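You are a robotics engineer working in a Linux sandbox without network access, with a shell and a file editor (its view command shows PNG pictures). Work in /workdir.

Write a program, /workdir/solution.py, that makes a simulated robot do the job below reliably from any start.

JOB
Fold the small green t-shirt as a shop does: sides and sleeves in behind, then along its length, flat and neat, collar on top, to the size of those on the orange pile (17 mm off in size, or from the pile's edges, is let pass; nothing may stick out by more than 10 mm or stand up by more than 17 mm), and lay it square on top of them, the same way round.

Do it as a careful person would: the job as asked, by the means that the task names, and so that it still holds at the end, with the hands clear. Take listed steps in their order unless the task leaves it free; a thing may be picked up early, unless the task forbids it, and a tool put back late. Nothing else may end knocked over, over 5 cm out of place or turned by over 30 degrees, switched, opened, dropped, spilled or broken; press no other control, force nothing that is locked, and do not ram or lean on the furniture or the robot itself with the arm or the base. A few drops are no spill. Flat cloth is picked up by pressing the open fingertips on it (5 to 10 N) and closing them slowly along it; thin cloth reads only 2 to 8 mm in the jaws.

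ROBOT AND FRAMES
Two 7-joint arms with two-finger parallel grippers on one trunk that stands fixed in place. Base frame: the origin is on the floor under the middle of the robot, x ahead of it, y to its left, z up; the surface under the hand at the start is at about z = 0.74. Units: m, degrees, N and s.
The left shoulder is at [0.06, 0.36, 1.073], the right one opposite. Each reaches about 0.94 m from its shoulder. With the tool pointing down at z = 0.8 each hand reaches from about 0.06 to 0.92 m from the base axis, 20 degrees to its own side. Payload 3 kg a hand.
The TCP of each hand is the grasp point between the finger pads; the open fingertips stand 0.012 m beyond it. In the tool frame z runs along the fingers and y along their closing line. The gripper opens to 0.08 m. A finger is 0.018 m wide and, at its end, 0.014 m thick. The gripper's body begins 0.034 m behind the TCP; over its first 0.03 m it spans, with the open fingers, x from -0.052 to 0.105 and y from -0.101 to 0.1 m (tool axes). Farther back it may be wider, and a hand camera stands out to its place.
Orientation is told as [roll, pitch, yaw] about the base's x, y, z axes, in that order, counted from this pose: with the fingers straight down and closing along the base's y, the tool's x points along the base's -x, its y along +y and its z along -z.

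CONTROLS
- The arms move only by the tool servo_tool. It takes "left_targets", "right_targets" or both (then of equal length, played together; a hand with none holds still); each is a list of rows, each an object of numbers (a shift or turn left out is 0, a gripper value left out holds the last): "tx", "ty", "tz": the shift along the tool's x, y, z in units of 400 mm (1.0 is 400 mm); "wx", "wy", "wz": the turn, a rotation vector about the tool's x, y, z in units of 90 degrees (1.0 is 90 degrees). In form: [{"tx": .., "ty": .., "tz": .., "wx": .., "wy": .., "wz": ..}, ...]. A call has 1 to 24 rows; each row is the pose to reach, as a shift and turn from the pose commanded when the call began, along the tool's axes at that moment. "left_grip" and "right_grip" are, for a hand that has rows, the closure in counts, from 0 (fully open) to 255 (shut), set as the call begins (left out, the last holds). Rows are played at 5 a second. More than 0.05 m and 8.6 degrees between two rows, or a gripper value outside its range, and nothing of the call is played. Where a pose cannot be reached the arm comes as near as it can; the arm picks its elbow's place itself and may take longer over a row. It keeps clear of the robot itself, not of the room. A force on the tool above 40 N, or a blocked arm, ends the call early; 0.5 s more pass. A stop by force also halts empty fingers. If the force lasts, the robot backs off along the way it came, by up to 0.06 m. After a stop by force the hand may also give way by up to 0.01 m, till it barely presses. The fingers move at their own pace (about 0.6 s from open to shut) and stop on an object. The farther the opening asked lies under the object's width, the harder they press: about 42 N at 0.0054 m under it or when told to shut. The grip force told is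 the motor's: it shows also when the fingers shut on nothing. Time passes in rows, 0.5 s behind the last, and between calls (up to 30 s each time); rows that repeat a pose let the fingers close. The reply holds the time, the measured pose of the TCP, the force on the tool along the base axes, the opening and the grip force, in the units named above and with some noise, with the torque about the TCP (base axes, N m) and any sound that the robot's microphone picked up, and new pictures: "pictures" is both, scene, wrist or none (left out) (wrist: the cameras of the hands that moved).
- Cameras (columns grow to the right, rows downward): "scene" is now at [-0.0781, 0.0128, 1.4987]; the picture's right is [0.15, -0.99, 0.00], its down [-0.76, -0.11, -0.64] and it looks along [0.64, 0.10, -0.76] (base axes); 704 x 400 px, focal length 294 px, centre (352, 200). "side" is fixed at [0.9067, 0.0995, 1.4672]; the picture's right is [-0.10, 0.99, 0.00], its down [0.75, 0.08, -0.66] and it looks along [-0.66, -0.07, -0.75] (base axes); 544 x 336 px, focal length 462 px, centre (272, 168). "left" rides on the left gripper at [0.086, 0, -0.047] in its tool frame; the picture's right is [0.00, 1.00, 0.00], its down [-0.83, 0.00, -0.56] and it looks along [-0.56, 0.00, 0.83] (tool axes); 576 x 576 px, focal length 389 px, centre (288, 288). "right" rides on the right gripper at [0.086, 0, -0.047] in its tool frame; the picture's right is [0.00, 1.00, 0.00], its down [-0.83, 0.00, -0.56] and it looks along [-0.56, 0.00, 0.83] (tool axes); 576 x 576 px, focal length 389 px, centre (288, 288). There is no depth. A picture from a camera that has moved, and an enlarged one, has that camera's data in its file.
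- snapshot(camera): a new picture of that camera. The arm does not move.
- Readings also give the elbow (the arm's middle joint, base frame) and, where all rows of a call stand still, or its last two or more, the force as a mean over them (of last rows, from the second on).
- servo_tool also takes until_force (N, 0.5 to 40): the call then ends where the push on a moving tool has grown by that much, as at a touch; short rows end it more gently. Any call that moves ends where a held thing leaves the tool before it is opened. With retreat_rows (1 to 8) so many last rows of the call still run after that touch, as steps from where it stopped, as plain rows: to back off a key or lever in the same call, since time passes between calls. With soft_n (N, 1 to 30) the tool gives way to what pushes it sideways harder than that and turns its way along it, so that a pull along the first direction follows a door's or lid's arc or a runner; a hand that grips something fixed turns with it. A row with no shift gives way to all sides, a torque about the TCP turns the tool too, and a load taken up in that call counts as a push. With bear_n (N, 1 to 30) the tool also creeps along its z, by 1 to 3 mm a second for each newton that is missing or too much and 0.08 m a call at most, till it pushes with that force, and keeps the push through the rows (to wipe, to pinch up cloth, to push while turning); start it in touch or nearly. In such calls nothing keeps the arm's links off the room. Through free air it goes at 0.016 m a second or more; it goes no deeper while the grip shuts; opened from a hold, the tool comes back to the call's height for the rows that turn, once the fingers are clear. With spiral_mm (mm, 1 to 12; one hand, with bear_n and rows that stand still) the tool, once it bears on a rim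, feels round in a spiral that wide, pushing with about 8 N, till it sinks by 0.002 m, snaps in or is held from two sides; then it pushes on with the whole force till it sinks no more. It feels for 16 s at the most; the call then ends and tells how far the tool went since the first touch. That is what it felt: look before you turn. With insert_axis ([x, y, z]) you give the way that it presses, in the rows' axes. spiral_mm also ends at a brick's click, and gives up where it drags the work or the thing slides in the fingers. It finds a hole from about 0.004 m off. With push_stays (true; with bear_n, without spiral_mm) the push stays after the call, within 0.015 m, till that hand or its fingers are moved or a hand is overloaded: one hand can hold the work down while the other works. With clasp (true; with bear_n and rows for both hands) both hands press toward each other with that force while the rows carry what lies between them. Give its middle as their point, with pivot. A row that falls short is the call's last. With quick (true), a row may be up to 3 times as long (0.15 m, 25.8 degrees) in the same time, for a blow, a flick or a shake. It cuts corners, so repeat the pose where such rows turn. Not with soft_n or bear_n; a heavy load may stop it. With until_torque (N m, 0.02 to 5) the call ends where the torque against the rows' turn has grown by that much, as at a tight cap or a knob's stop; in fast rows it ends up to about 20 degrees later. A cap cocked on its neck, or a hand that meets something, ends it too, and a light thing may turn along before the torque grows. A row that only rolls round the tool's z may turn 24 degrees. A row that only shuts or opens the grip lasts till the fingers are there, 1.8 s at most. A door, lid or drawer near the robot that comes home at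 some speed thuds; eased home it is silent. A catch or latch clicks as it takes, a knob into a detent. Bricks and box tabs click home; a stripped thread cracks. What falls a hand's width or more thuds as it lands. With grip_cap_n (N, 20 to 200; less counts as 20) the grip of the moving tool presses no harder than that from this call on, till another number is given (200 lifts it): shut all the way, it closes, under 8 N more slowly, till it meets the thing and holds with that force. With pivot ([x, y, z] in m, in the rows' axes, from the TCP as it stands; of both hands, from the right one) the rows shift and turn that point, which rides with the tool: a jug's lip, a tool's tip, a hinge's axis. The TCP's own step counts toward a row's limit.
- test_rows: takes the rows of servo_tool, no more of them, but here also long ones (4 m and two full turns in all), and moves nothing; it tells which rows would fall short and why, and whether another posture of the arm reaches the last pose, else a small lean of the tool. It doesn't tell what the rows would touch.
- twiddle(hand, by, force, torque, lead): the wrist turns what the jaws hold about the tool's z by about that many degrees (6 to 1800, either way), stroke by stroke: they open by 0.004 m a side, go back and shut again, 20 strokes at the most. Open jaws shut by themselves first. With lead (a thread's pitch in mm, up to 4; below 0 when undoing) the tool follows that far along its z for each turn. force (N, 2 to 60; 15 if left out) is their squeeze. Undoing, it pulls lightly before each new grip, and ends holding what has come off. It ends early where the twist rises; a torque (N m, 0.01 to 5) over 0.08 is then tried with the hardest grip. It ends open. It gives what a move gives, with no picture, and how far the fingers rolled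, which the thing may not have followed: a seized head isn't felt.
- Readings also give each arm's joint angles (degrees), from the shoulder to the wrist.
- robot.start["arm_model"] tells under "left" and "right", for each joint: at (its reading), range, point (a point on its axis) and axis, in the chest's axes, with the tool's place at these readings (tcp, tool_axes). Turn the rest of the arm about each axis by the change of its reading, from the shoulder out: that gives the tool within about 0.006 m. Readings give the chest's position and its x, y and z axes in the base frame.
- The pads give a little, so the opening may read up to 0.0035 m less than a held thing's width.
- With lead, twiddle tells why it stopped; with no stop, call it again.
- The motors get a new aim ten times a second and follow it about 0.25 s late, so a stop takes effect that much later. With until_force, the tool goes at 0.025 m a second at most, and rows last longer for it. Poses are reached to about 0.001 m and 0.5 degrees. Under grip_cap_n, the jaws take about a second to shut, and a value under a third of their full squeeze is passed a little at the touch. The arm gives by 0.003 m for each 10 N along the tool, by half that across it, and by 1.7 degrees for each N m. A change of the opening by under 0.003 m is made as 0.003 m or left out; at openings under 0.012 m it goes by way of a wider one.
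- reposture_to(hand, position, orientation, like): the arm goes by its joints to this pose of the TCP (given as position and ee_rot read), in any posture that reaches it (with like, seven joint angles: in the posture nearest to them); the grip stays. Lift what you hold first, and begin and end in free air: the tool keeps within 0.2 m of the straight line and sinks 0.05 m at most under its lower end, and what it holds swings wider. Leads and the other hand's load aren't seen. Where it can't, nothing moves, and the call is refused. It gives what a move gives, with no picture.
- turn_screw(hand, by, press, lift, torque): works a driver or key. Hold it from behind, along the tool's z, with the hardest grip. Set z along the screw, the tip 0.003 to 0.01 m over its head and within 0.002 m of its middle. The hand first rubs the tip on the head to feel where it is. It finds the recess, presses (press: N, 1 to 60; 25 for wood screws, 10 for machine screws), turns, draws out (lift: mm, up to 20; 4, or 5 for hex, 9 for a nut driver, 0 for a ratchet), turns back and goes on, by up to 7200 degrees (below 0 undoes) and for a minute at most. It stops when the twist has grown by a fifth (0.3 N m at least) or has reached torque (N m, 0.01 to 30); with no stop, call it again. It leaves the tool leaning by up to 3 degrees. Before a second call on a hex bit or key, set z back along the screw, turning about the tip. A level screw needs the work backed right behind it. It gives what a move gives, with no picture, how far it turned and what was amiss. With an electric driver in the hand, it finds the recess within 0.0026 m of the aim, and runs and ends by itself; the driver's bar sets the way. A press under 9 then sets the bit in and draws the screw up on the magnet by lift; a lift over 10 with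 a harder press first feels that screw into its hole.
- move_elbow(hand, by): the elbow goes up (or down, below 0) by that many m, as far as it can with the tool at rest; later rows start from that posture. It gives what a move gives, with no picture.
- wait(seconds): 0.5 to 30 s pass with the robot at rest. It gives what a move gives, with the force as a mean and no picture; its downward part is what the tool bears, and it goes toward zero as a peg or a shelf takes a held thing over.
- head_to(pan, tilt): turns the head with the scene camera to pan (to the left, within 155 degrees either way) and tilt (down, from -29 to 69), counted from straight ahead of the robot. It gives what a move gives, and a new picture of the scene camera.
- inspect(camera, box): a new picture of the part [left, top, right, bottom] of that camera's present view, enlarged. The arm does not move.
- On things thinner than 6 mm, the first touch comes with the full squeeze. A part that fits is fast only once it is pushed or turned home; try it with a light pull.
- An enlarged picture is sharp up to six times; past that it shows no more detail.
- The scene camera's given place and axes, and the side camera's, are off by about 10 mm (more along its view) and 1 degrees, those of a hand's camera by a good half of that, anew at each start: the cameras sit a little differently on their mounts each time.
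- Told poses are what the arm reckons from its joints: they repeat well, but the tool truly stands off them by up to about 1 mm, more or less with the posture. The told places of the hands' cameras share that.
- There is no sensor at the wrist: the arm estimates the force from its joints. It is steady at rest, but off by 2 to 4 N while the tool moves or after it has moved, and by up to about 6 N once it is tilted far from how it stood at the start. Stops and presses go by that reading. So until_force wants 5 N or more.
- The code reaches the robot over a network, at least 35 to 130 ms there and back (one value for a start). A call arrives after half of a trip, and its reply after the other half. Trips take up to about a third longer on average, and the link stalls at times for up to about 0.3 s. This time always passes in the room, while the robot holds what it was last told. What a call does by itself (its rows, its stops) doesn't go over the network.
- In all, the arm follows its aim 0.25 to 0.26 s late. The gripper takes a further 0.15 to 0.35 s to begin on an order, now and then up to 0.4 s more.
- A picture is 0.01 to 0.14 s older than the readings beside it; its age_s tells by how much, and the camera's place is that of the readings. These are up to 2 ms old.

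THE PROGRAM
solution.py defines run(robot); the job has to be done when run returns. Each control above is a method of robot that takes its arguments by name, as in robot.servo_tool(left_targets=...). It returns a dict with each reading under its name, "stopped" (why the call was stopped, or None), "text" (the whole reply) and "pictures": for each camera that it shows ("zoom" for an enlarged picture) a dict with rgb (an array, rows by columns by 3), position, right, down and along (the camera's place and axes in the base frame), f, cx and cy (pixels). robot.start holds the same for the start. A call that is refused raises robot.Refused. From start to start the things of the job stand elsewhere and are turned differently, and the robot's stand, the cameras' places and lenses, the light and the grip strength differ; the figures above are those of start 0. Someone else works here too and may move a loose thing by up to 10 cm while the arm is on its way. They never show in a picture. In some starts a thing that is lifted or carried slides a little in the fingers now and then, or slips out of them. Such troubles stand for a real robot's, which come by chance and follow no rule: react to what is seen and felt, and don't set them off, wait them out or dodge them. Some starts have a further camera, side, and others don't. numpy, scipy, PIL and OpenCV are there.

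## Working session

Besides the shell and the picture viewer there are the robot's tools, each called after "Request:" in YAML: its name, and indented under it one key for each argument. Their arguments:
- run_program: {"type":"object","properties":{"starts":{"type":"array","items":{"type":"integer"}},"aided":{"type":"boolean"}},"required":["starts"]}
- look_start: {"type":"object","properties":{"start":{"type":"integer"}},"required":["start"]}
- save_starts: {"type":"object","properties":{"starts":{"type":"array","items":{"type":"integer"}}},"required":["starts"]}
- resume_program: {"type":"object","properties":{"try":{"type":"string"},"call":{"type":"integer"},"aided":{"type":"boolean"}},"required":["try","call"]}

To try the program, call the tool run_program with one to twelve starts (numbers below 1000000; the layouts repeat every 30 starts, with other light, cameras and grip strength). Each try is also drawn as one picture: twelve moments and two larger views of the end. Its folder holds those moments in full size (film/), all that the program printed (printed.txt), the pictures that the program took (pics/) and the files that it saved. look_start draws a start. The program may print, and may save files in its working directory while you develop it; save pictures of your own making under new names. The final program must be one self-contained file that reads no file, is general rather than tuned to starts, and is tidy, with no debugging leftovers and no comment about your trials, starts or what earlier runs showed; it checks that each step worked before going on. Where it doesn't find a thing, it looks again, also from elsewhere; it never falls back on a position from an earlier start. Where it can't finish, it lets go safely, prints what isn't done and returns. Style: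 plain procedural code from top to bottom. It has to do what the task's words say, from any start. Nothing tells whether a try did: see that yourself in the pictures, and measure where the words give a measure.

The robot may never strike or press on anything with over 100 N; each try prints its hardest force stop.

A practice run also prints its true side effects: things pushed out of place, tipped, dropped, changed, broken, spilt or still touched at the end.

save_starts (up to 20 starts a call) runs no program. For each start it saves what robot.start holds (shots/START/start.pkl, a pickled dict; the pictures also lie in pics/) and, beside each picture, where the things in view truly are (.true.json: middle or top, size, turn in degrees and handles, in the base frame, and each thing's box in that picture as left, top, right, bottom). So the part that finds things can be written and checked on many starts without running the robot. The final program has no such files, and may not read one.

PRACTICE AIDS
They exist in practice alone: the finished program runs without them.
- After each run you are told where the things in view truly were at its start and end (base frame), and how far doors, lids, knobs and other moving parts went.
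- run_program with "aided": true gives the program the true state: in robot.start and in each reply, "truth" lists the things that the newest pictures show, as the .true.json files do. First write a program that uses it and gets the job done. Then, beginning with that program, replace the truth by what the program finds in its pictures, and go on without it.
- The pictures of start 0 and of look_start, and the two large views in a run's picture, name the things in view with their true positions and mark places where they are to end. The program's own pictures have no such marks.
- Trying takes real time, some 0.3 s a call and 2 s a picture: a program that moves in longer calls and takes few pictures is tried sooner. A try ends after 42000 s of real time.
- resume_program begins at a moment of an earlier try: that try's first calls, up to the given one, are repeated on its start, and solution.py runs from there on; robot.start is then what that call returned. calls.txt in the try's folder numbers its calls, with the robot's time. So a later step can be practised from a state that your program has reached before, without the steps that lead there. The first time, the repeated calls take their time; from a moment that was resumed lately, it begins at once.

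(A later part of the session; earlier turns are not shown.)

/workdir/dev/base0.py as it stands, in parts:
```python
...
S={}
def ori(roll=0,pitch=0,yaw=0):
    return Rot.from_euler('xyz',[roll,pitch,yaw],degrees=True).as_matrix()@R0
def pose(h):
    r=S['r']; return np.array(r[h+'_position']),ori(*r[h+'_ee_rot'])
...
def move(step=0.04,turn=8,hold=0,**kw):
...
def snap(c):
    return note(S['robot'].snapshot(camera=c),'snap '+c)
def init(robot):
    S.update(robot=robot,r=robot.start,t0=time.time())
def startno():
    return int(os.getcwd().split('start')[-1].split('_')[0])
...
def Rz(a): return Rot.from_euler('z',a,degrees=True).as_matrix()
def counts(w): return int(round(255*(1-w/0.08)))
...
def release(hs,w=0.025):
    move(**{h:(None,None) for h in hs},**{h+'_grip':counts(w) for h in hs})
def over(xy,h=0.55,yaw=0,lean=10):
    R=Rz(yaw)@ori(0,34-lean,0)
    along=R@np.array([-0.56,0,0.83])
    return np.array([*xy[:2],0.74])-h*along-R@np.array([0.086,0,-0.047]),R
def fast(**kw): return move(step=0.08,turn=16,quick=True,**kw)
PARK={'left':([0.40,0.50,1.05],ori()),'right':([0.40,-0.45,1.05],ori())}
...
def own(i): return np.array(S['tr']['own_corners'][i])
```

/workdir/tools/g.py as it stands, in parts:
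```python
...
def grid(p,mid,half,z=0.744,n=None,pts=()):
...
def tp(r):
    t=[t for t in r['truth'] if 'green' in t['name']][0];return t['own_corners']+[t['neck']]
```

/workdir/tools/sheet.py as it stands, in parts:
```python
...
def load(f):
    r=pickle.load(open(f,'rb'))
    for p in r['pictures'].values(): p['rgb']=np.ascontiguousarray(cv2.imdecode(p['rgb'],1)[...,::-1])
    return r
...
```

```bash
cd /workdir; ls; ls dev tools runs | head -120; cat dev/base0.py
```

```text
dev
pics
runs
shots
solution.py
start0
tools
view
dev:
base0.py
e1.py
e2.py
e3.py
e4.py
e5.py

runs:
003_start0
004_start0
004_start30
004_start60
004_start90
005_start0
005_start14
005_start16
005_start22
005_start23
005_start26
005_start28
005_start3
005_start30
005_start6
005_start60
005_start90
006_start0
006_start120
006_start150
006_start30
006_start60
006_start90
007_start0
007_start120
007_start150
007_start30
007_start60
007_start90

tools:
cal1.py
g.py
ik.py
mc.py
mont.py
sheet.py
import time, json, pickle, os
import numpy as np, cv2
from scipy.spatial.transform import Rotation as Rot, Slerp
R0=np.diag([-1.,1.,-1.])
S={}
def ori(roll=0,pitch=0,yaw=0):
    return Rot.from_euler('xyz',[roll,pitch,yaw],degrees=True).as_matrix()@R0
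def pose(h):
    r=S['r']; return np.array(r[h+'_position']),ori(*r[h+'_ee_rot'])
def log(*a):
    with open('log.txt','a') as f: print(*a,file=f)
def note(r,tag=''):
    if 'left_position' in r: S['r']=r
    S['n']=S.get('n',0)+1
    q=S['r']
    log(f"[{S['n']}] {tag} t={q['time']} wall={time.time()-S['t0']:.0f} stop={str(r.get('stopped'))[:60]}", *[f"{h[0]}:{q[h+'_position']} {q[h+'_ee_rot']} F{q[h+'_ft_force']} w{q[h+'_grip_width']}" for h in('left','right')])
    for ln in r['text'].split('\n'):
        if not ln.startswith(('time:','left_','right_','chest','head pan','taken')) and 'allow a turn' not in ln: log('    TXT',ln[:250])
    if 'left_joint angles' in r: log('    q',r['left_joint angles'],r['right_joint angles'])
    if r.get('truth'):
        for t in r['truth']:
            if 'green' in t['name']: S['tr']=t
    if r.get('pictures'):
        pickle.dump({k:(v if k!='pictures' else {c:{a:(b if a!='rgb' else cv2.imencode('.jpg',b[...,::-1],[1,97])[1]) for a,b in p.items()} for c,p in v.items()}) for k,v in r.items()},open(f"r{S['n']:03d}.pkl",'wb'))
        for t in r.get('truth') or []:
            if 'green' in t['name']: log('    truth',{k:t[k] for k in('own_corners','neck','lies_open','top_z')})
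    return r
def move(step=0.04,turn=8,hold=0,**kw):
    robot=S['robot']
    ways={h:kw.pop(h) for h in('left','right') if h in kw}
    ways={h:[pose(h)]+(w if isinstance(w,list) else [w]) for h,w in ways.items()}
    for h,w in ways.items():
        for i in range(1,len(w)):
            w[i]=(np.array(w[i][0],float) if w[i][0] is not None else w[i-1][0], w[i][1] if w[i][1] is not None else w[i-1][1])
    seq={h:[] for h in ways}
    for i in range(1,len(next(iter(ways.values())))):
        n=1
        for w in ways.values():
            n=max(n,int(np.ceil(np.linalg.norm(w[i][0]-w[i-1][0])/step)),int(np.ceil(np.degrees(Rot.from_matrix(w[i-1][1].T@w[i][1]).magnitude())/turn)))
        for h,w in ways.items():
            rv=Rot.from_matrix(w[i-1][1].T@w[i][1]).as_rotvec()
            for k in range(1,n+1):
                seq[h].append((w[i-1][0]+(w[i][0]-w[i-1][0])*k/n,w[i-1][1]@Rot.from_rotvec(rv*k/n).as_matrix()))
    for h in seq: seq[h]+=[seq[h][-1]]*hold
    N=len(next(iter(seq.values())))
    pics=kw.pop('pictures',None)
    base={h:pose(h) for h in seq}
    for a in range(0,N,24):
        args=dict(kw)
        for h in seq:
            p0,Q=base[h]; rows=[]
            for p,R in seq[h][a:a+24]:
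                t=Q.T@(p-p0)/0.4; w=Rot.from_matrix(Q.T@R).as_rotvec()/(np.pi/2)
                rows.append(dict(zip(('tx','ty','tz','wx','wy','wz'),map(float,(*t,*w)))))
            args[h+'_targets']=rows; base[h]=seq[h][a:a+24][-1]
        if pics and a+24>=N: args['pictures']=pics
        r=note(robot.servo_tool(**args),'servo')
        if r['stopped']: break
    return r
def snap(c):
    return note(S['robot'].snapshot(camera=c),'snap '+c)
def init(robot):
    S.update(robot=robot,r=robot.start,t0=time.time())
def startno():
    return int(os.getcwd().split('start')[-1].split('_')[0])
def camdown(yaw=0):
    return Rot.from_euler('z',yaw,degrees=True).as_matrix()@ori(0,34,0)

def Rz(a): return Rot.from_euler('z',a,degrees=True).as_matrix()
def counts(w): return int(round(255*(1-w/0.08)))
def pinch(spots,width=0.04,force=7,via=0.83,pictures=None):
    g={h+'_grip':counts(width) for h in spots}
    move(**{h:([*xy[:2],via],R) for h,(xy,R) in spots.items()},step=0.07,turn=16,quick=True,**g)
    move(**{h:[([*xy[:2],0.775],R),([*xy[:2],0.763],R)] for h,(xy,R) in spots.items()},step=0.03)
    move(**{h:(None,None) for h in spots},hold=2,bear_n=force)
    return move(**{h:(None,None) for h in spots},bear_n=force,pictures=pictures,**{h+'_grip':255 for h in spots})
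def release(hs,w=0.025):
    move(**{h:(None,None) for h in hs},**{h+'_grip':counts(w) for h in hs})
def over(xy,h=0.55,yaw=0,lean=10):
    R=Rz(yaw)@ori(0,34-lean,0)
    along=R@np.array([-0.56,0,0.83])
    return np.array([*xy[:2],0.74])-h*along-R@np.array([0.086,0,-0.047]),R
def fast(**kw): return move(step=0.08,turn=16,quick=True,**kw)
PARK={'left':([0.40,0.50,1.05],ori()),'right':([0.40,-0.45,1.05],ori())}
def look(xy,h='left',**kw):
    o='right' if h=='left' else 'left'
    fast(**{h:over(xy,**kw),o:PARK[o]})
    return snap(h)
def own(i): return np.array(S['tr']['own_corners'][i])
```

```bash
cd /workdir; cat dev/e5.py; cat tools/sheet.py tools/g.py tools/ik.py tools/mont.py
```

```text
def ang(v): return np.degrees(np.arctan2(v[1],v[0]))
def lay(d,toward,L,yc=0.15,xfar=0.80,xnear=0.40,yaws=(-90,90),ztop=None,shake=False):
    yl,yr=yc+d/2,yc-d/2
    if toward: path=[(xfar-0.06,0.76+L),(xfar-0.04,0.76+L-0.08),(xnear+0.06,0.80),(xnear,0.768)]
    else: path=[(xnear-0.03,0.76+L),(xnear,0.76+L-0.08),(xfar-0.1,0.80),(xfar-0.04,0.768)]
    move(left=[([x,yl,z],ori(0,0,yaws[0])) for x,z in path],right=[([x,yr,z],ori(0,0,yaws[1])) for x,z in path],step=0.05,pictures='scene')
    release(['left','right'],0.03)
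    move(**{h:[(pose(h)[0]+[-0.02 if toward else 0.02,0,0.02],None),(pose(h)[0]+[0,0,0.12],None)] for h in('left','right')},step=0.05)
def stretch(d0,d1,z,yaws):
    move(left=([0.6,0.12+d0/2,z],ori(0,0,yaws[0])),right=([0.6,0.12-d0/2,z],ori(0,0,yaws[1])),step=0.05)
    move(left=([0.6,0.12+d1/2,z],None),right=([0.6,0.12-d1/2,z],None),step=0.005,until_force=5,pictures='scene')
    return np.linalg.norm(pose('left')[0]-pose('right')[0])-0.01
def run(robot):
    init(robot)
    k=startno()//30
    fast(right=PARK['right'])
    pinch({'left':([0.622,-0.008],ori(0,0,-45))})
    move(left=[([0.52,0.0,1.0],ori()),([0.52,-0.05,1.25],ori()),([0.52,0.0,1.12],ori()),([0.52,0.33,0.95],ori())],right=[PARK['right']]*3+[over([0.52,0.0],0.35,60,20)],step=0.05,pictures='scene')
    i=min(range(2),key=lambda i:own(i)[1])
    pinch({'right':(own(i),ori(0,0,0))})
    d=stretch(0.42,0.58,1.1,(0,0))
    lay(d,k%2==0,0.33,yaws=(0,0),xnear=0.42,xfar=0.78,yc=0.13)
    look([0.58,0.15])
    neck=np.array(S['tr']['neck'])
    for rep in range(2):
        a,b=own(2),own(3); neck=np.array(S['tr']['neck'])
        mode=k//2 if rep==0 else 1
        if rep==1 and k//2==1: mode=2
        if mode==1: a,b=neck+0.6*(a-neck),neck+0.6*(b-neck)
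        if mode==2:
            if rep==1: a,b=own(0),own(1)
            else: a,b=neck+0.8*(a-neck),neck+0.8*(b-neck)
        if a[1]<b[1]: a,b=b,a
        phi=ang(a-b)-90
        pinch({'left':(a,ori(0,0,phi-90)),'right':(b,ori(0,0,phi+90))},pictures='wrist')
        d=np.linalg.norm(a-b)
        move(**{h:(pose(h)[0]+[0,0,0.15],None) for h in('left','right')},step=0.05)
        d=stretch(d-0.02,d+0.08,1.17,(-90,90))
        lay(d,k%2==rep,0.40,xfar=0.82,xnear=0.38,yc=0.12)
        look([0.58,0.15])
# sheet.py out run cols width [cams] [from] [to]: top views (ortho) for snapshots, scene crops otherwise
import sys,glob,pickle,cv2,numpy as np,re
sys.path.insert(0,'/workdir/tools')
from mont import mont
def load(f):
    r=pickle.load(open(f,'rb'))
    for p in r['pictures'].values(): p['rgb']=np.ascontiguousarray(cv2.imdecode(p['rgb'],1)[...,::-1])
    return r
def ortho(p,mid=(0.6,0.12),half=0.36,n=480,z=0.744):
    g=np.linspace(half,-half,n); X=np.stack([*np.meshgrid(mid[0]+g,mid[1]+g,indexing='ij'),np.full((n,n),z)],-1)
    q=(X-np.array(p['position']))@np.array([p['right'],p['down'],p['along']]).T
    uv=(q[...,:2]/np.maximum(q[...,2:],1e-3)*p['f']+[p['cx']-.5,p['cy']-.5]).astype(np.float32)
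    return cv2.remap(p['rgb'],uv[...,0],uv[...,1],cv2.INTER_LINEAR)
if __name__=='__main__':
    out,pat,cols,w,kinds=sys.argv[1],sys.argv[2],int(sys.argv[3]),int(sys.argv[4]),sys.argv[5]
    sl=eval('slice(%s)'%sys.argv[6]) if len(sys.argv)>6 else slice(None)
    ims=[];lab=[]
    for d in sorted(sum([glob.glob('/workdir/runs/'+q) for q in pat.split(',')],[]),key=lambda s:int(re.findall(r'start(\d+)',s)[0])):
        row=[]
        for f in sorted(glob.glob(d+'/r[0-9]*.pkl')):
            r=load(f)
            for c,p in r['pictures'].items():
                snap='left_position' not in r
                if c in('left','right') and snap and 't' in kinds: im=ortho(p)
                elif c=='scene' and 's' in kinds: im=cv2.resize(p['rgb'][:,152:552],(480,480))
                elif c in('left','right') and not snap and 'w' in kinds: im=p['rgb']
                elif c in('left','right') and snap and 'r' in kinds: im=p['rgb']
                elif c=='zoom' and 'z' in kinds: im=p['rgb']
                else: continue
                row.append((im[...,::-1],d.split('start')[1]+':'+f[-7:-4]+c[0]))
        row=row[sl]
        while len(row)%cols and len(row)>1: row.append((np.zeros((8,8,3),np.uint8),''))
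        ims+=[a for a,b in row];lab+=[b for a,b in row]
    cv2.imwrite(out,mont(ims,cols,w,lab))
import sys;sys.path.insert(0,'/workdir/tools')
from sheet import *
def grid(p,mid,half,z=0.744,n=None,pts=()):
    n=n or int(half*2000)
    im=np.ascontiguousarray(ortho(p,mid,half,n,z)[...,::-1]);s=(n-1)/(2*half)
    im=np.clip(im*(170/np.percentile(im,80)),0,255).astype(np.uint8)
    for v in np.arange(-1,1.5,0.05):
        r=int(round((mid[0]+half-v)*s));c=int(round((mid[1]+half-v)*s))
        cv2.line(im,(0,r),(12,r),(0,0,255),1);cv2.line(im,(c,0),(c,12),(0,0,255),1)
        cv2.putText(im,'%.2f'%v,(14,r+4),0,0.35,(0,0,255),1);cv2.putText(im,'%.2f'%v,(c-12,22),0,0.35,(0,0,255),1)
        for w in np.arange(-1,1.5,0.05): cv2.circle(im,(int(round((mid[1]+half-w)*s)),r),1,(255,255,255),-1)
    for q in pts: cv2.circle(im,(int(round((mid[1]+half-q[1])*s)),int(round((mid[0]+half-q[0])*s))),3,(255,0,255),-1)
    return im
def tp(r):
    t=[t for t in r['truth'] if 'green' in t['name']][0];return t['own_corners']+[t['neck']]
import pickle,numpy as np
from scipy.spatial.transform import Rotation as Rot
AM=pickle.load(open('/workdir/shots/0/start.pkl','rb'))['arm_model']
def rod(a,t):
    K=np.array([[0,-a[2],a[1]],[a[2],0,-a[0]],[-a[1],a[0],0]]);return np.eye(3)+np.sin(t)*K+(1-np.cos(t))*K@K
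def fk(h,q):
    m=AM[h];R=np.eye(3);t=np.array([0,0,1.073]);P=[];A=[]
    for i in range(7):
        p=np.array(m['point'][i]);a=np.array(m['axis'][i]);a=a/np.linalg.norm(a)
        P.append(R@p+t);A.append(R@a)
        Q=rod(a,np.radians(q[i]-m['at'][i]));t=t+R@(p-Q@p);R=R@Q
    return R@np.array(m['tcp'])+t,R@np.array(m['tool_axes']).T,np.array(P),np.array(A)
def ik(h,p,R,q,it=12,pull=0.03):
    m=AM[h];lo,hi=np.array(m['range']).T;q=np.array(q,float)
    for _ in range(it):
        x,Q,P,A=fk(h,q)
        e=np.r_[p-x,0.3*Rot.from_matrix(R@Q.T).as_rotvec()]
        J=np.r_[np.cross(A,x-P).T,0.3*A.T]
        Ji=J.T@np.linalg.inv(J@J.T+1e-4*np.eye(6))
        n=np.zeros(7);n[2]=-pull*np.radians(q[2]);n[4]=-pull*np.radians(q[4])
        dq=Ji@e+(np.eye(7)-Ji@J)@n
        q=np.clip(q+np.degrees(dq*min(1,0.3/(np.abs(dq).max()+1e-9))),np.maximum(lo,[-999,-999,-999,30,-999,-999,-999]),hi)
    x,Q,P,A=fk(h,q)
    return q,np.linalg.norm(p-x),np.degrees(Rot.from_matrix(R@Q.T).magnitude())
import sys,cv2,numpy as np
def mont(ims,cols,w=None,labels=None):
    out=[]
    for i,im in enumerate(ims):
        if isinstance(im,str): im=cv2.imread(im)
        if w: im=cv2.resize(im,(w,int(im.shape[0]*w/im.shape[1])),interpolation=cv2.INTER_AREA)
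        im=im.copy()
        if labels: cv2.putText(im,str(labels[i]),(3,14),0,0.5,(0,0,0),3);cv2.putText(im,str(labels[i]),(3,14),0,0.5,(0,255,255),1)
        out.append(im)
    H=max(i.shape[0] for i in out);W=max(i.shape[1] for i in out)
    rows=(len(out)+cols-1)//cols
    M=np.zeros((rows*H,cols*W,3),np.uint8)
    for i,im in enumerate(out):
        r,c=divmod(i,cols);M[r*H:r*H+im.shape[0],c*W:c*W+im.shape[1]]=im
    return M
if __name__=='__main__':
    o,cols,w=sys.argv[1],int(sys.argv[2]),int(sys.argv[3]);fs=sys.argv[4:]
    cv2.imwrite(o,mont(fs,cols,w,[f.split('/')[-1][:-4] for f in fs]))
```

View /workdir/start0/pics/000_scene.png

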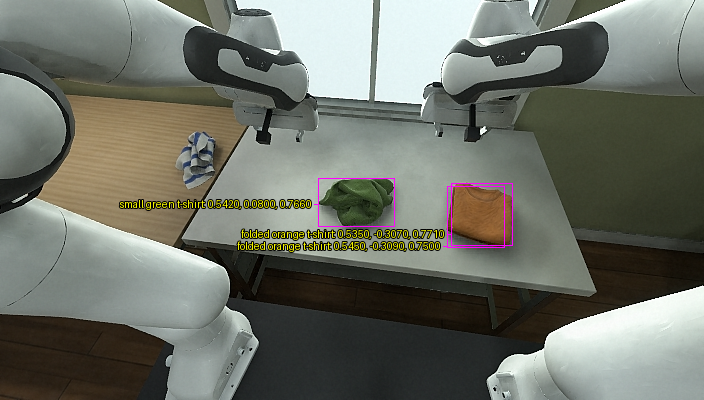

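```bash
cd /workdir; python tools/sheet.py view/a.png '007_start0,007_start90,007_start60' 4 400 t; ls runs/007_start0 runs/007_start0/film; cat shots/0/pics/*scene*.true.json | head -60
```

```text
runs/007_start0:
calls.txt
film
film.png
log.txt
pics
printed.txt
r006.pkl
r012.pkl
r013.pkl
r017.pkl
r021.pkl
r024.pkl
r025.pkl
r029.pkl
r033.pkl
r036.pkl
r037.pkl
r041.pkl
solution.py

runs/007_start0/film:
00_0s.png
01_13s.png
02_19s.png
03_27s.png
04_32s.png
05_45s.png
06_47s.png
07_57s.png
08_62s.png
09_75s.png
10_79s.png
11_86s.png
{"time_s": 0.0, "things": [{"name": "small green t-shirt", "centre": [0.542, 0.08, 0.766], "corners": [[0.433, 0.123, 0.745], [0.474, 0.005, 0.771], [0.635, -0.018, 0.747], [0.583, 0.187, 0.748]], "top_z": 0.813, "own_corners": [[0.559, 0.072, 0.741], [0.529, 0.132, 0.741], [0.51, 0.169, 0.745], [0.603, 0.002, 0.741]], "lies_open": 0.24, "neck": [0.549, 0.194, 0.741], "box": [318, 178, 394, 226]}, {"name": "folded orange t-shirt", "centre": [0.535, -0.307, 0.771], "size": [0.189, 0.229, 0.021], "yaw": -101.0, "tilt": 0, "foot_top_z": [0.761, 0.782], "box": [451, 183, 512, 245]}, {"name": "folded orange t-shirt", "centre": [0.545, -0.309, 0.75], "size": [0.189, 0.229, 0.021], "yaw": -103.0, "tilt": 0, "foot_top_z": [0.738, 0.762], "box": [447, 186, 504, 247]}]}
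```

View /workdir/view/a.png

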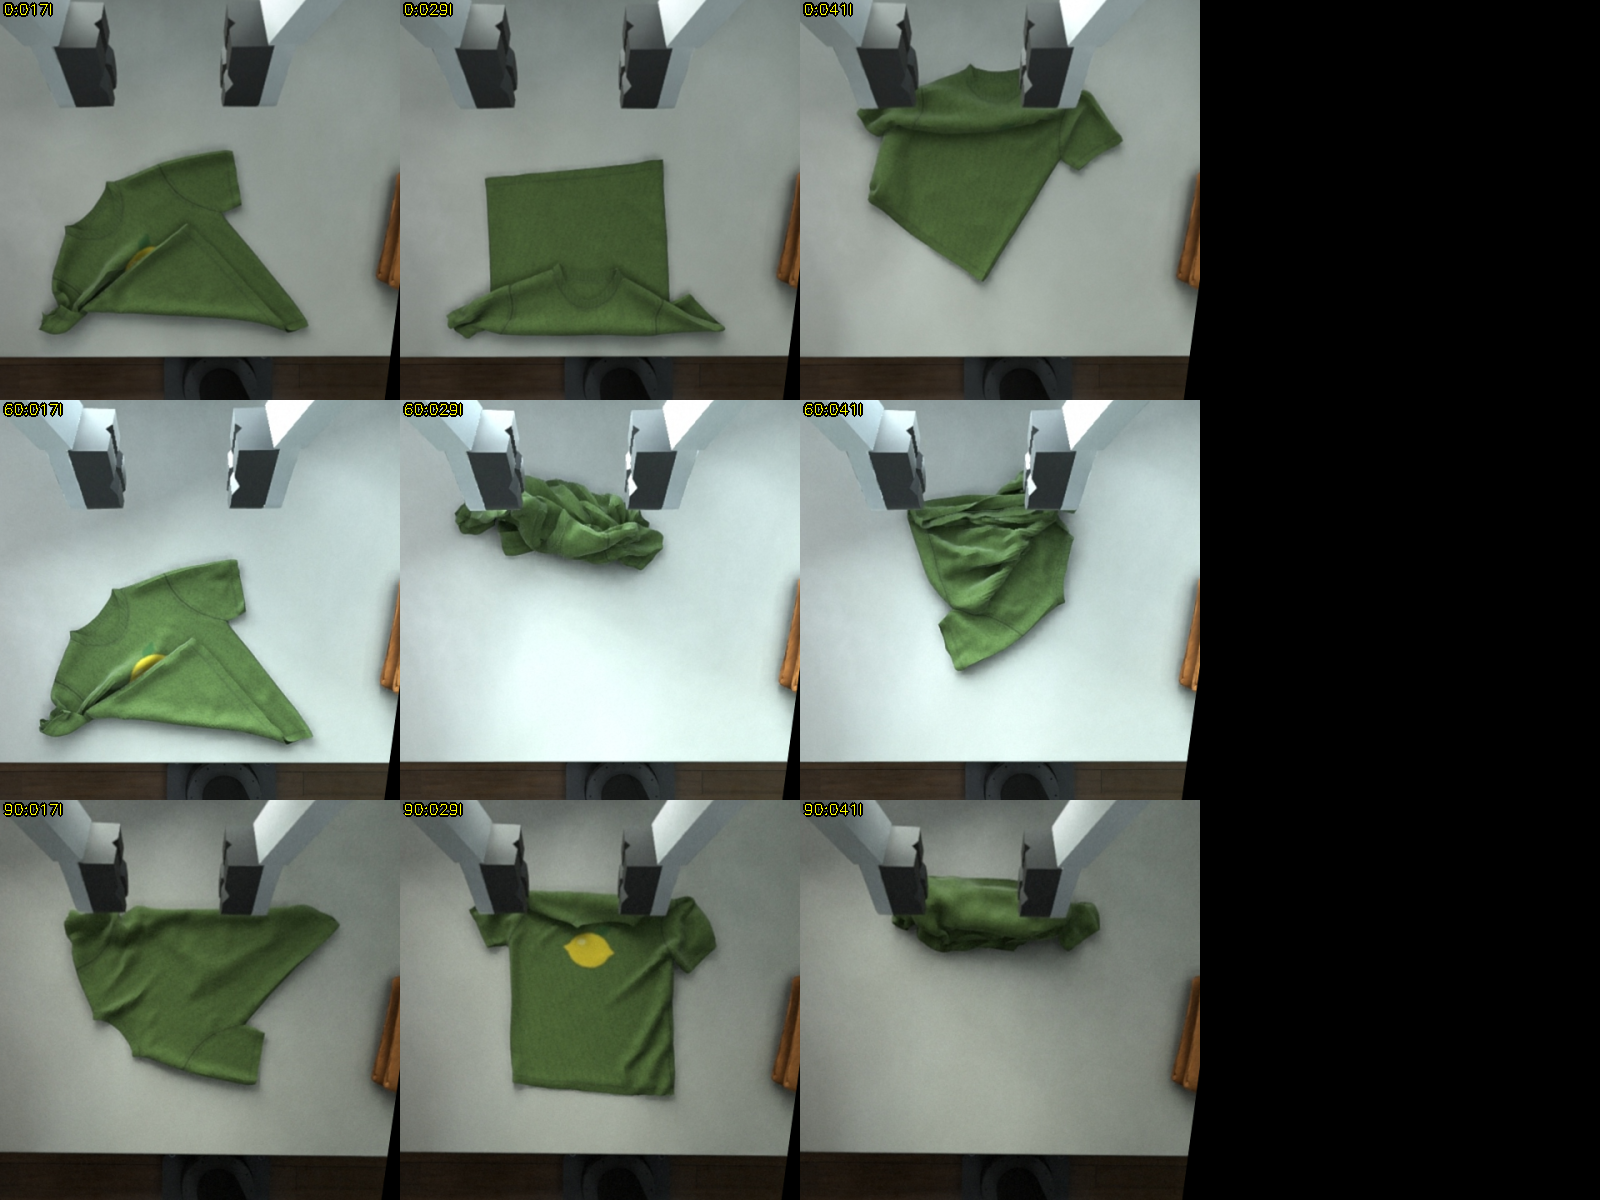

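```bash
cd /workdir; cat > /tmp/a.py <<'E'
import sys;sys.path.insert(0,'/workdir/tools')
from g import *
ims=[]
for f in ['007_start0/r017','007_start90/r017','007_start0/r029']:
    r=load('/workdir/runs/'+f+'.pkl');p=list(r['pictures'].values())[0]
    print(tp(r))
    ims.append(grid(p,(0.55,0.12),0.28,pts=tp(r)))
cv2.imwrite('view/a.png',np.hstack(ims))
import json
for k in range(30):
    t=json.load(open(glob.glob(f'/workdir/shots/{k}/pics/*scene*.true.json')[0]))['things']
    g=[a for a in t if 'green' in a['name']][0];o=max([a for a in t if 'orange' in a['name']],key=lambda a:a['centre'][2])
    c=np.array(o['centre'][:2]);a=np.radians(o['yaw']+90);e=np.array([np.cos(a),np.sin(a)]);n=np.array([-e[1],e[0]])
    nl=c-0.11*e+0.08*n;fl=c+0.11*e+0.08*n
    print(k,g['centre'][:2],o['centre'][:2],o['yaw']+90,'L near %.2f far %.2f  R far %.2f'%(np.linalg.norm(nl-[.06,.36]),np.linalg.norm(fl-[.06,.36]),np.linalg.norm(c+0.11*e-[.06,-.36])))
E
python /tmp/a.py
```

```text
[[0.556, 0.14, 0.746], [0.376, -0.079, 0.744], [0.689, 0.068, 0.746], [0.396, 0.385, 0.741], [0.585, 0.309, 0.742]]
[[0.644, 0.087, 0.742], [0.752, -0.133, 0.742], [0.449, 0.025, 0.75], [0.742, 0.35, 0.754], [0.543, 0.262, 0.742]]
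[[0.639, 0.321, 0.744], [0.672, 0.004, 0.747], [0.375, -0.099, 0.755], [0.396, 0.37, 0.756], [0.47, 0.137, 0.746]]
0 [0.542, 0.08] [0.535, -0.307] -11.0 L near 0.68 far 0.85  R far 0.58
1 [0.579, -0.043] [0.634, -0.336] -3.0 L near 0.77 far 0.93  R far 0.68
2 [0.533, -0.029] [0.602, -0.403] -32.0 L near 0.80 far 1.01  R far 0.64
3 [0.55, -0.066] [0.487, -0.376] -23.0 L near 0.71 far 0.90  R far 0.53
4 [0.553, -0.028] [0.646, -0.263] 18.0 L near 0.74 far 0.84  R far 0.70
5 [0.644, 0.123] [0.595, -0.357] -24.0 L near 0.76 far 0.96  R far 0.64
6 [0.697, -0.148] [0.702, -0.459] -10.0 L near 0.91 far 1.08  R far 0.76
7 [0.638, -0.091] [0.599, -0.429] 13.0 L near 0.84 far 0.93  R far 0.65
8 [0.706, -0.067] [0.707, -0.413] -17.0 L near 0.87 far 1.06  R far 0.76
9 [0.701, -0.05] [0.652, -0.337] -15.0 L near 0.78 far 0.97  R far 0.70
10 [0.714, -0.056] [0.615, -0.415] -11.0 L near 0.82 far 0.99  R far 0.67
11 [0.633, 0.043] [0.622, -0.247] -4.0 L near 0.69 far 0.86  R far 0.68
12 [0.511, 0.076] [0.583, -0.32] 20.0 L near 0.75 far 0.82  R far 0.63
13 [0.626, -0.091] [0.614, -0.349] 19.0 L near 0.79 far 0.87  R far 0.66
14 [0.703, 0.077] [0.8, -0.365] -14.0 L near 0.90 far 1.10  R far 0.85
15 [0.657, 0.093] [0.549, -0.254] 9.0 L near 0.66 far 0.78  R far 0.61
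16 [0.501, -0.029] [0.49, -0.471] -18.0 L near 0.80 far 0.97  R far 0.55
17 [0.608, 0.034] [0.614, -0.423] 21.0 L near 0.86 far 0.92  R far 0.66
18 [0.619, 0.004] [0.565, -0.301] -28.0 L near 0.70 far 0.91  R far 0.60
19 [0.704, -0.02] [0.738, -0.346] -15.0 L near 0.84 far 1.04  R far 0.78
20 [0.62, -0.098] [0.573, -0.389] -22.0 L near 0.77 far 0.96  R far 0.62
21 [0.545, -0.045] [0.653, -0.415] 1.0 L near 0.85 far 0.99  R far 0.70
22 [0.581, -0.039] [0.513, -0.409] -24.0 L near 0.76 far 0.94  R far 0.56
23 [0.585, 0.115] [0.521, -0.227] 22.0 L near 0.64 far 0.71  R far 0.59
24 [0.69, -0.08] [0.663, -0.304] -10.0 L near 0.76 far 0.94  R far 0.71
25 [0.711, -0.141] [0.704, -0.413] 4.0 L near 0.88 far 1.01  R far 0.76
26 [0.702, -0.003] [0.713, -0.23] -20.0 L near 0.75 far 0.96  R far 0.76
27 [0.579, 0.03] [0.591, -0.334] 27.0 L near 0.78 far 0.82  R far 0.63
28 [0.655, 0.026] [0.644, -0.365] 0.0 L near 0.80 far 0.95  R far 0.69
29 [0.679, 0.048] [0.671, -0.29] -10.0 L near 0.76 far 0.94  R far 0.72
```

View /workdir/view/a.png

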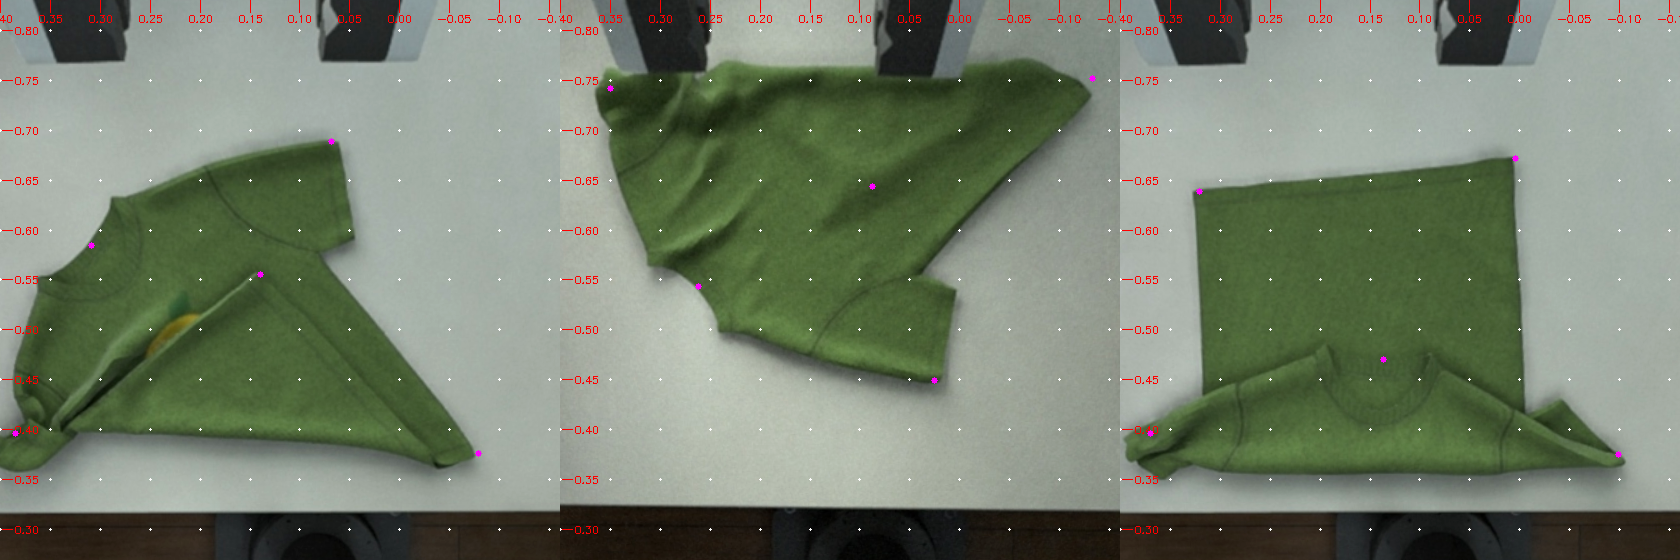

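```bash
cd /workdir; cat > dev/base1.py <<'E'
SH={'left':np.array([0.06,0.36,1.073]),'right':np.array([0.06,-0.36,1.073])}
BOTH=('left','right')
def ang(v): return np.degrees(np.arctan2(v[1],v[0]))
def unit(v): v=np.array(v,float); return v/np.linalg.norm(v)
def span(h,p,R):
    z=R[:,2]; f=np.array(p)-0.207*z; d=SH[h]-f; q=d-(d@z)*z
    return np.linalg.norm(f+0.088*unit(q)-SH[h])
def at(h,xy,z,yaw,tilt=None):
    """pose with the least outward lean that reaches; tilt = horizontal vector (deg) toward which the fingers point"""
    p=np.array([xy[0],xy[1],z]); R=ori(0,0,yaw)
    if tilt is not None: R=Rot.from_rotvec([tilt[1],-tilt[0],0],degrees=True).as_matrix()@R
    r=unit((p-SH[h])[:2])
    for a in range(0,71,2):
        Q=Rot.from_rotvec([r[1]*a,-r[0]*a,0],degrees=True).as_matrix()@R
        if span(h,p,Q)<0.685: break
    return p,Q
def grab(spots,width=0.04,force=7,via=0.83,z=0.763,pictures=None):
    g={h+'_grip':counts(width) for h in spots}
    move(**{h:([*xy[:2],via],R) for h,(xy,R) in spots.items()},step=0.07,turn=16,quick=True,**g)
    move(**{h:[([*xy[:2],z+0.012],R),([*xy[:2],z],R)] for h,(xy,R) in spots.items()},step=0.03)
    move(**{h:(None,None) for h in spots},hold=2,bear_n=force)
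    return move(**{h:(None,None) for h in spots},bear_n=force,pictures=pictures,**{h+'_grip':255 for h in spots})
def letgo(hs,away,w=0.03,up=0.13):
    release(hs,w)
    move(**{h:[(pose(h)[0]+[away[0],away[1],0.015],None),(pose(h)[0]+[away[0],away[1],up],None)] for h in hs},step=0.05)
def top(xy,h='left',hgt=0.55):
    o='right' if h=='left' else 'left'
    R=Rz(0)@ori(0,24,0); along=R@np.array([-0.56,0,0.83])
    p=np.array([xy[0]+0.05,xy[1],0.74])-hgt*along-R@np.array([0.086,0,-0.047])
    fast(**{h:(p,R),o:PARK[o]},left_grip=0,right_grip=0)
    return snap(h)
def pair(d,yc,path,yaws,tilts=None,**kw):
    return move(**{h:[at(h,(x,yc+s*d/2),z,yaws[i],None if tilts is None else (tilts[k],0)) for k,(x,z) in enumerate(path)] for i,(h,s) in enumerate((('left',1),('right',-1)))},**kw)
def stretch(d0,d1,x,yc,z,yaws):
    pair(d0,yc,[(x,z)],yaws,step=0.05)
    pair(d1,yc,[(x,z)],yaws,step=0.005,until_force=5,pictures='scene')
    return np.linalg.norm(pose('left')[0]-pose('right')[0])-0.01
def pile():
    o=max([a for a in S['robot'].start['truth'] if 'orange' in a['name']],key=lambda a:a['centre'][2])
    a=np.radians(o['yaw']+90); return np.array(o['centre'][:2]),np.array([np.cos(a),np.sin(a)])
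E
cat > dev/e6.py <<'E'
def run(robot):
    init(robot)
    k=startno()//30
    yc=0.13
    fast(left=PARK['left'])
    grab({'right':([0.622,-0.008],ori(0,0,-45))})
    move(right=[at('right',(0.52,0.05),1.0,0),at('right',(0.50,0.25),1.26,0),at('right',(0.5,0.22),1.14,0),at('right',(0.5,-0.12),0.95,0)],left=[PARK['left']]*3+[over([0.5,0.2],0.35,-60,20)],step=0.05,pictures='scene')
    i=max(range(2),key=lambda i:own(i)[1])
    grab({'left':(own(i)[:2]+[0,-0.012],ori(0,0,0))})
    d=stretch(0.42,0.58,0.6,yc,1.1,(0,0))
    pair(d,yc,[(0.72,1.09),(0.74,1.01),(0.48,0.80),(0.42,0.768)],(0,0),step=0.05)
    letgo(BOTH,(-0.02,0))
    top([0.58,yc])
    neck=np.array(S['tr']['neck'][:2]); u=[0.09,0.115,0.14][k%3]
    a,b=own(2)[:2],own(3)[:2]
    if a[1]<b[1]: a,b=b,a
    out=unit(neck-(own(0)+own(1)+own(2)+own(3))[:2]/4)
    a,b=[neck+unit(q-neck)*u*1.09+0.012*out for q in(a,b)]
    phi=ang(a-b)-90
    grab({'left':(a,ori(0,0,phi-90)),'right':(b,ori(0,0,phi+90))})
    d=np.linalg.norm(a-b)
    move(**{h:(pose(h)[0]+[0,0,0.15],None) for h in BOTH},step=0.05)
    d=stretch(d-0.02,d+0.07,0.55,yc,1.19,(-90,90))
    pair(d,yc,[(0.36,1.19),(0.38,1.11),(0.70,0.80),(0.76,0.766)],(-90,90),tilts=[0,0,-20,-20] if 0 else None,step=0.05)
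    letgo(BOTH,(0.02,0))
    top([0.58,yc])
    a,b=own(0)[:2],own(1)[:2]
    if a[1]<b[1]: a,b=b,a
    eu=unit(a-b); ev=np.array([-eu[1],eu[0]])
    a,b=a-0.018*eu-0.012*ev,b+0.018*eu-0.012*ev
    phi=ang(a-b)-90
    grab({'left':(a,ori(0,0,phi-90)),'right':(b,ori(0,0,phi+90))})
    d=np.linalg.norm(a-b)
    move(**{h:(pose(h)[0]+[0.1,0,0.15],None) for h in BOTH},step=0.05)
    d=stretch(d-0.02,d+0.05,0.62,yc,1.22,(-90,90))
    mode=k//3
    pair(d,yc,[(0.84,1.22)],(-90,90),step=0.04,hold=3,pictures='scene')
    path=[(0.82,1.13),(0.43,0.80),(0.36,0.766)]
    if mode==0: pair(d,yc,path,(-90,90),step=0.04)
    if mode==1: pair(d,yc,[(0.72,1.16)]+path[1:],(-90,90),step=0.13,turn=24,quick=True,hold=1)
    if mode==2: pair(d,yc,path,(-90,90),tilts=[0,30,30],step=0.05)
    if mode==3: pair(d,yc,[(0.84,1.05),(0.60,0.92),(0.40,0.80),(0.36,0.766)],(-90,90),step=0.08,turn=16,quick=True,hold=1)
    letgo(BOTH,(-0.02,0))
    top([0.58,yc])
E
cat dev/base0.py dev/base1.py dev/e6.py > solution.py
```

```text
(no output)
```

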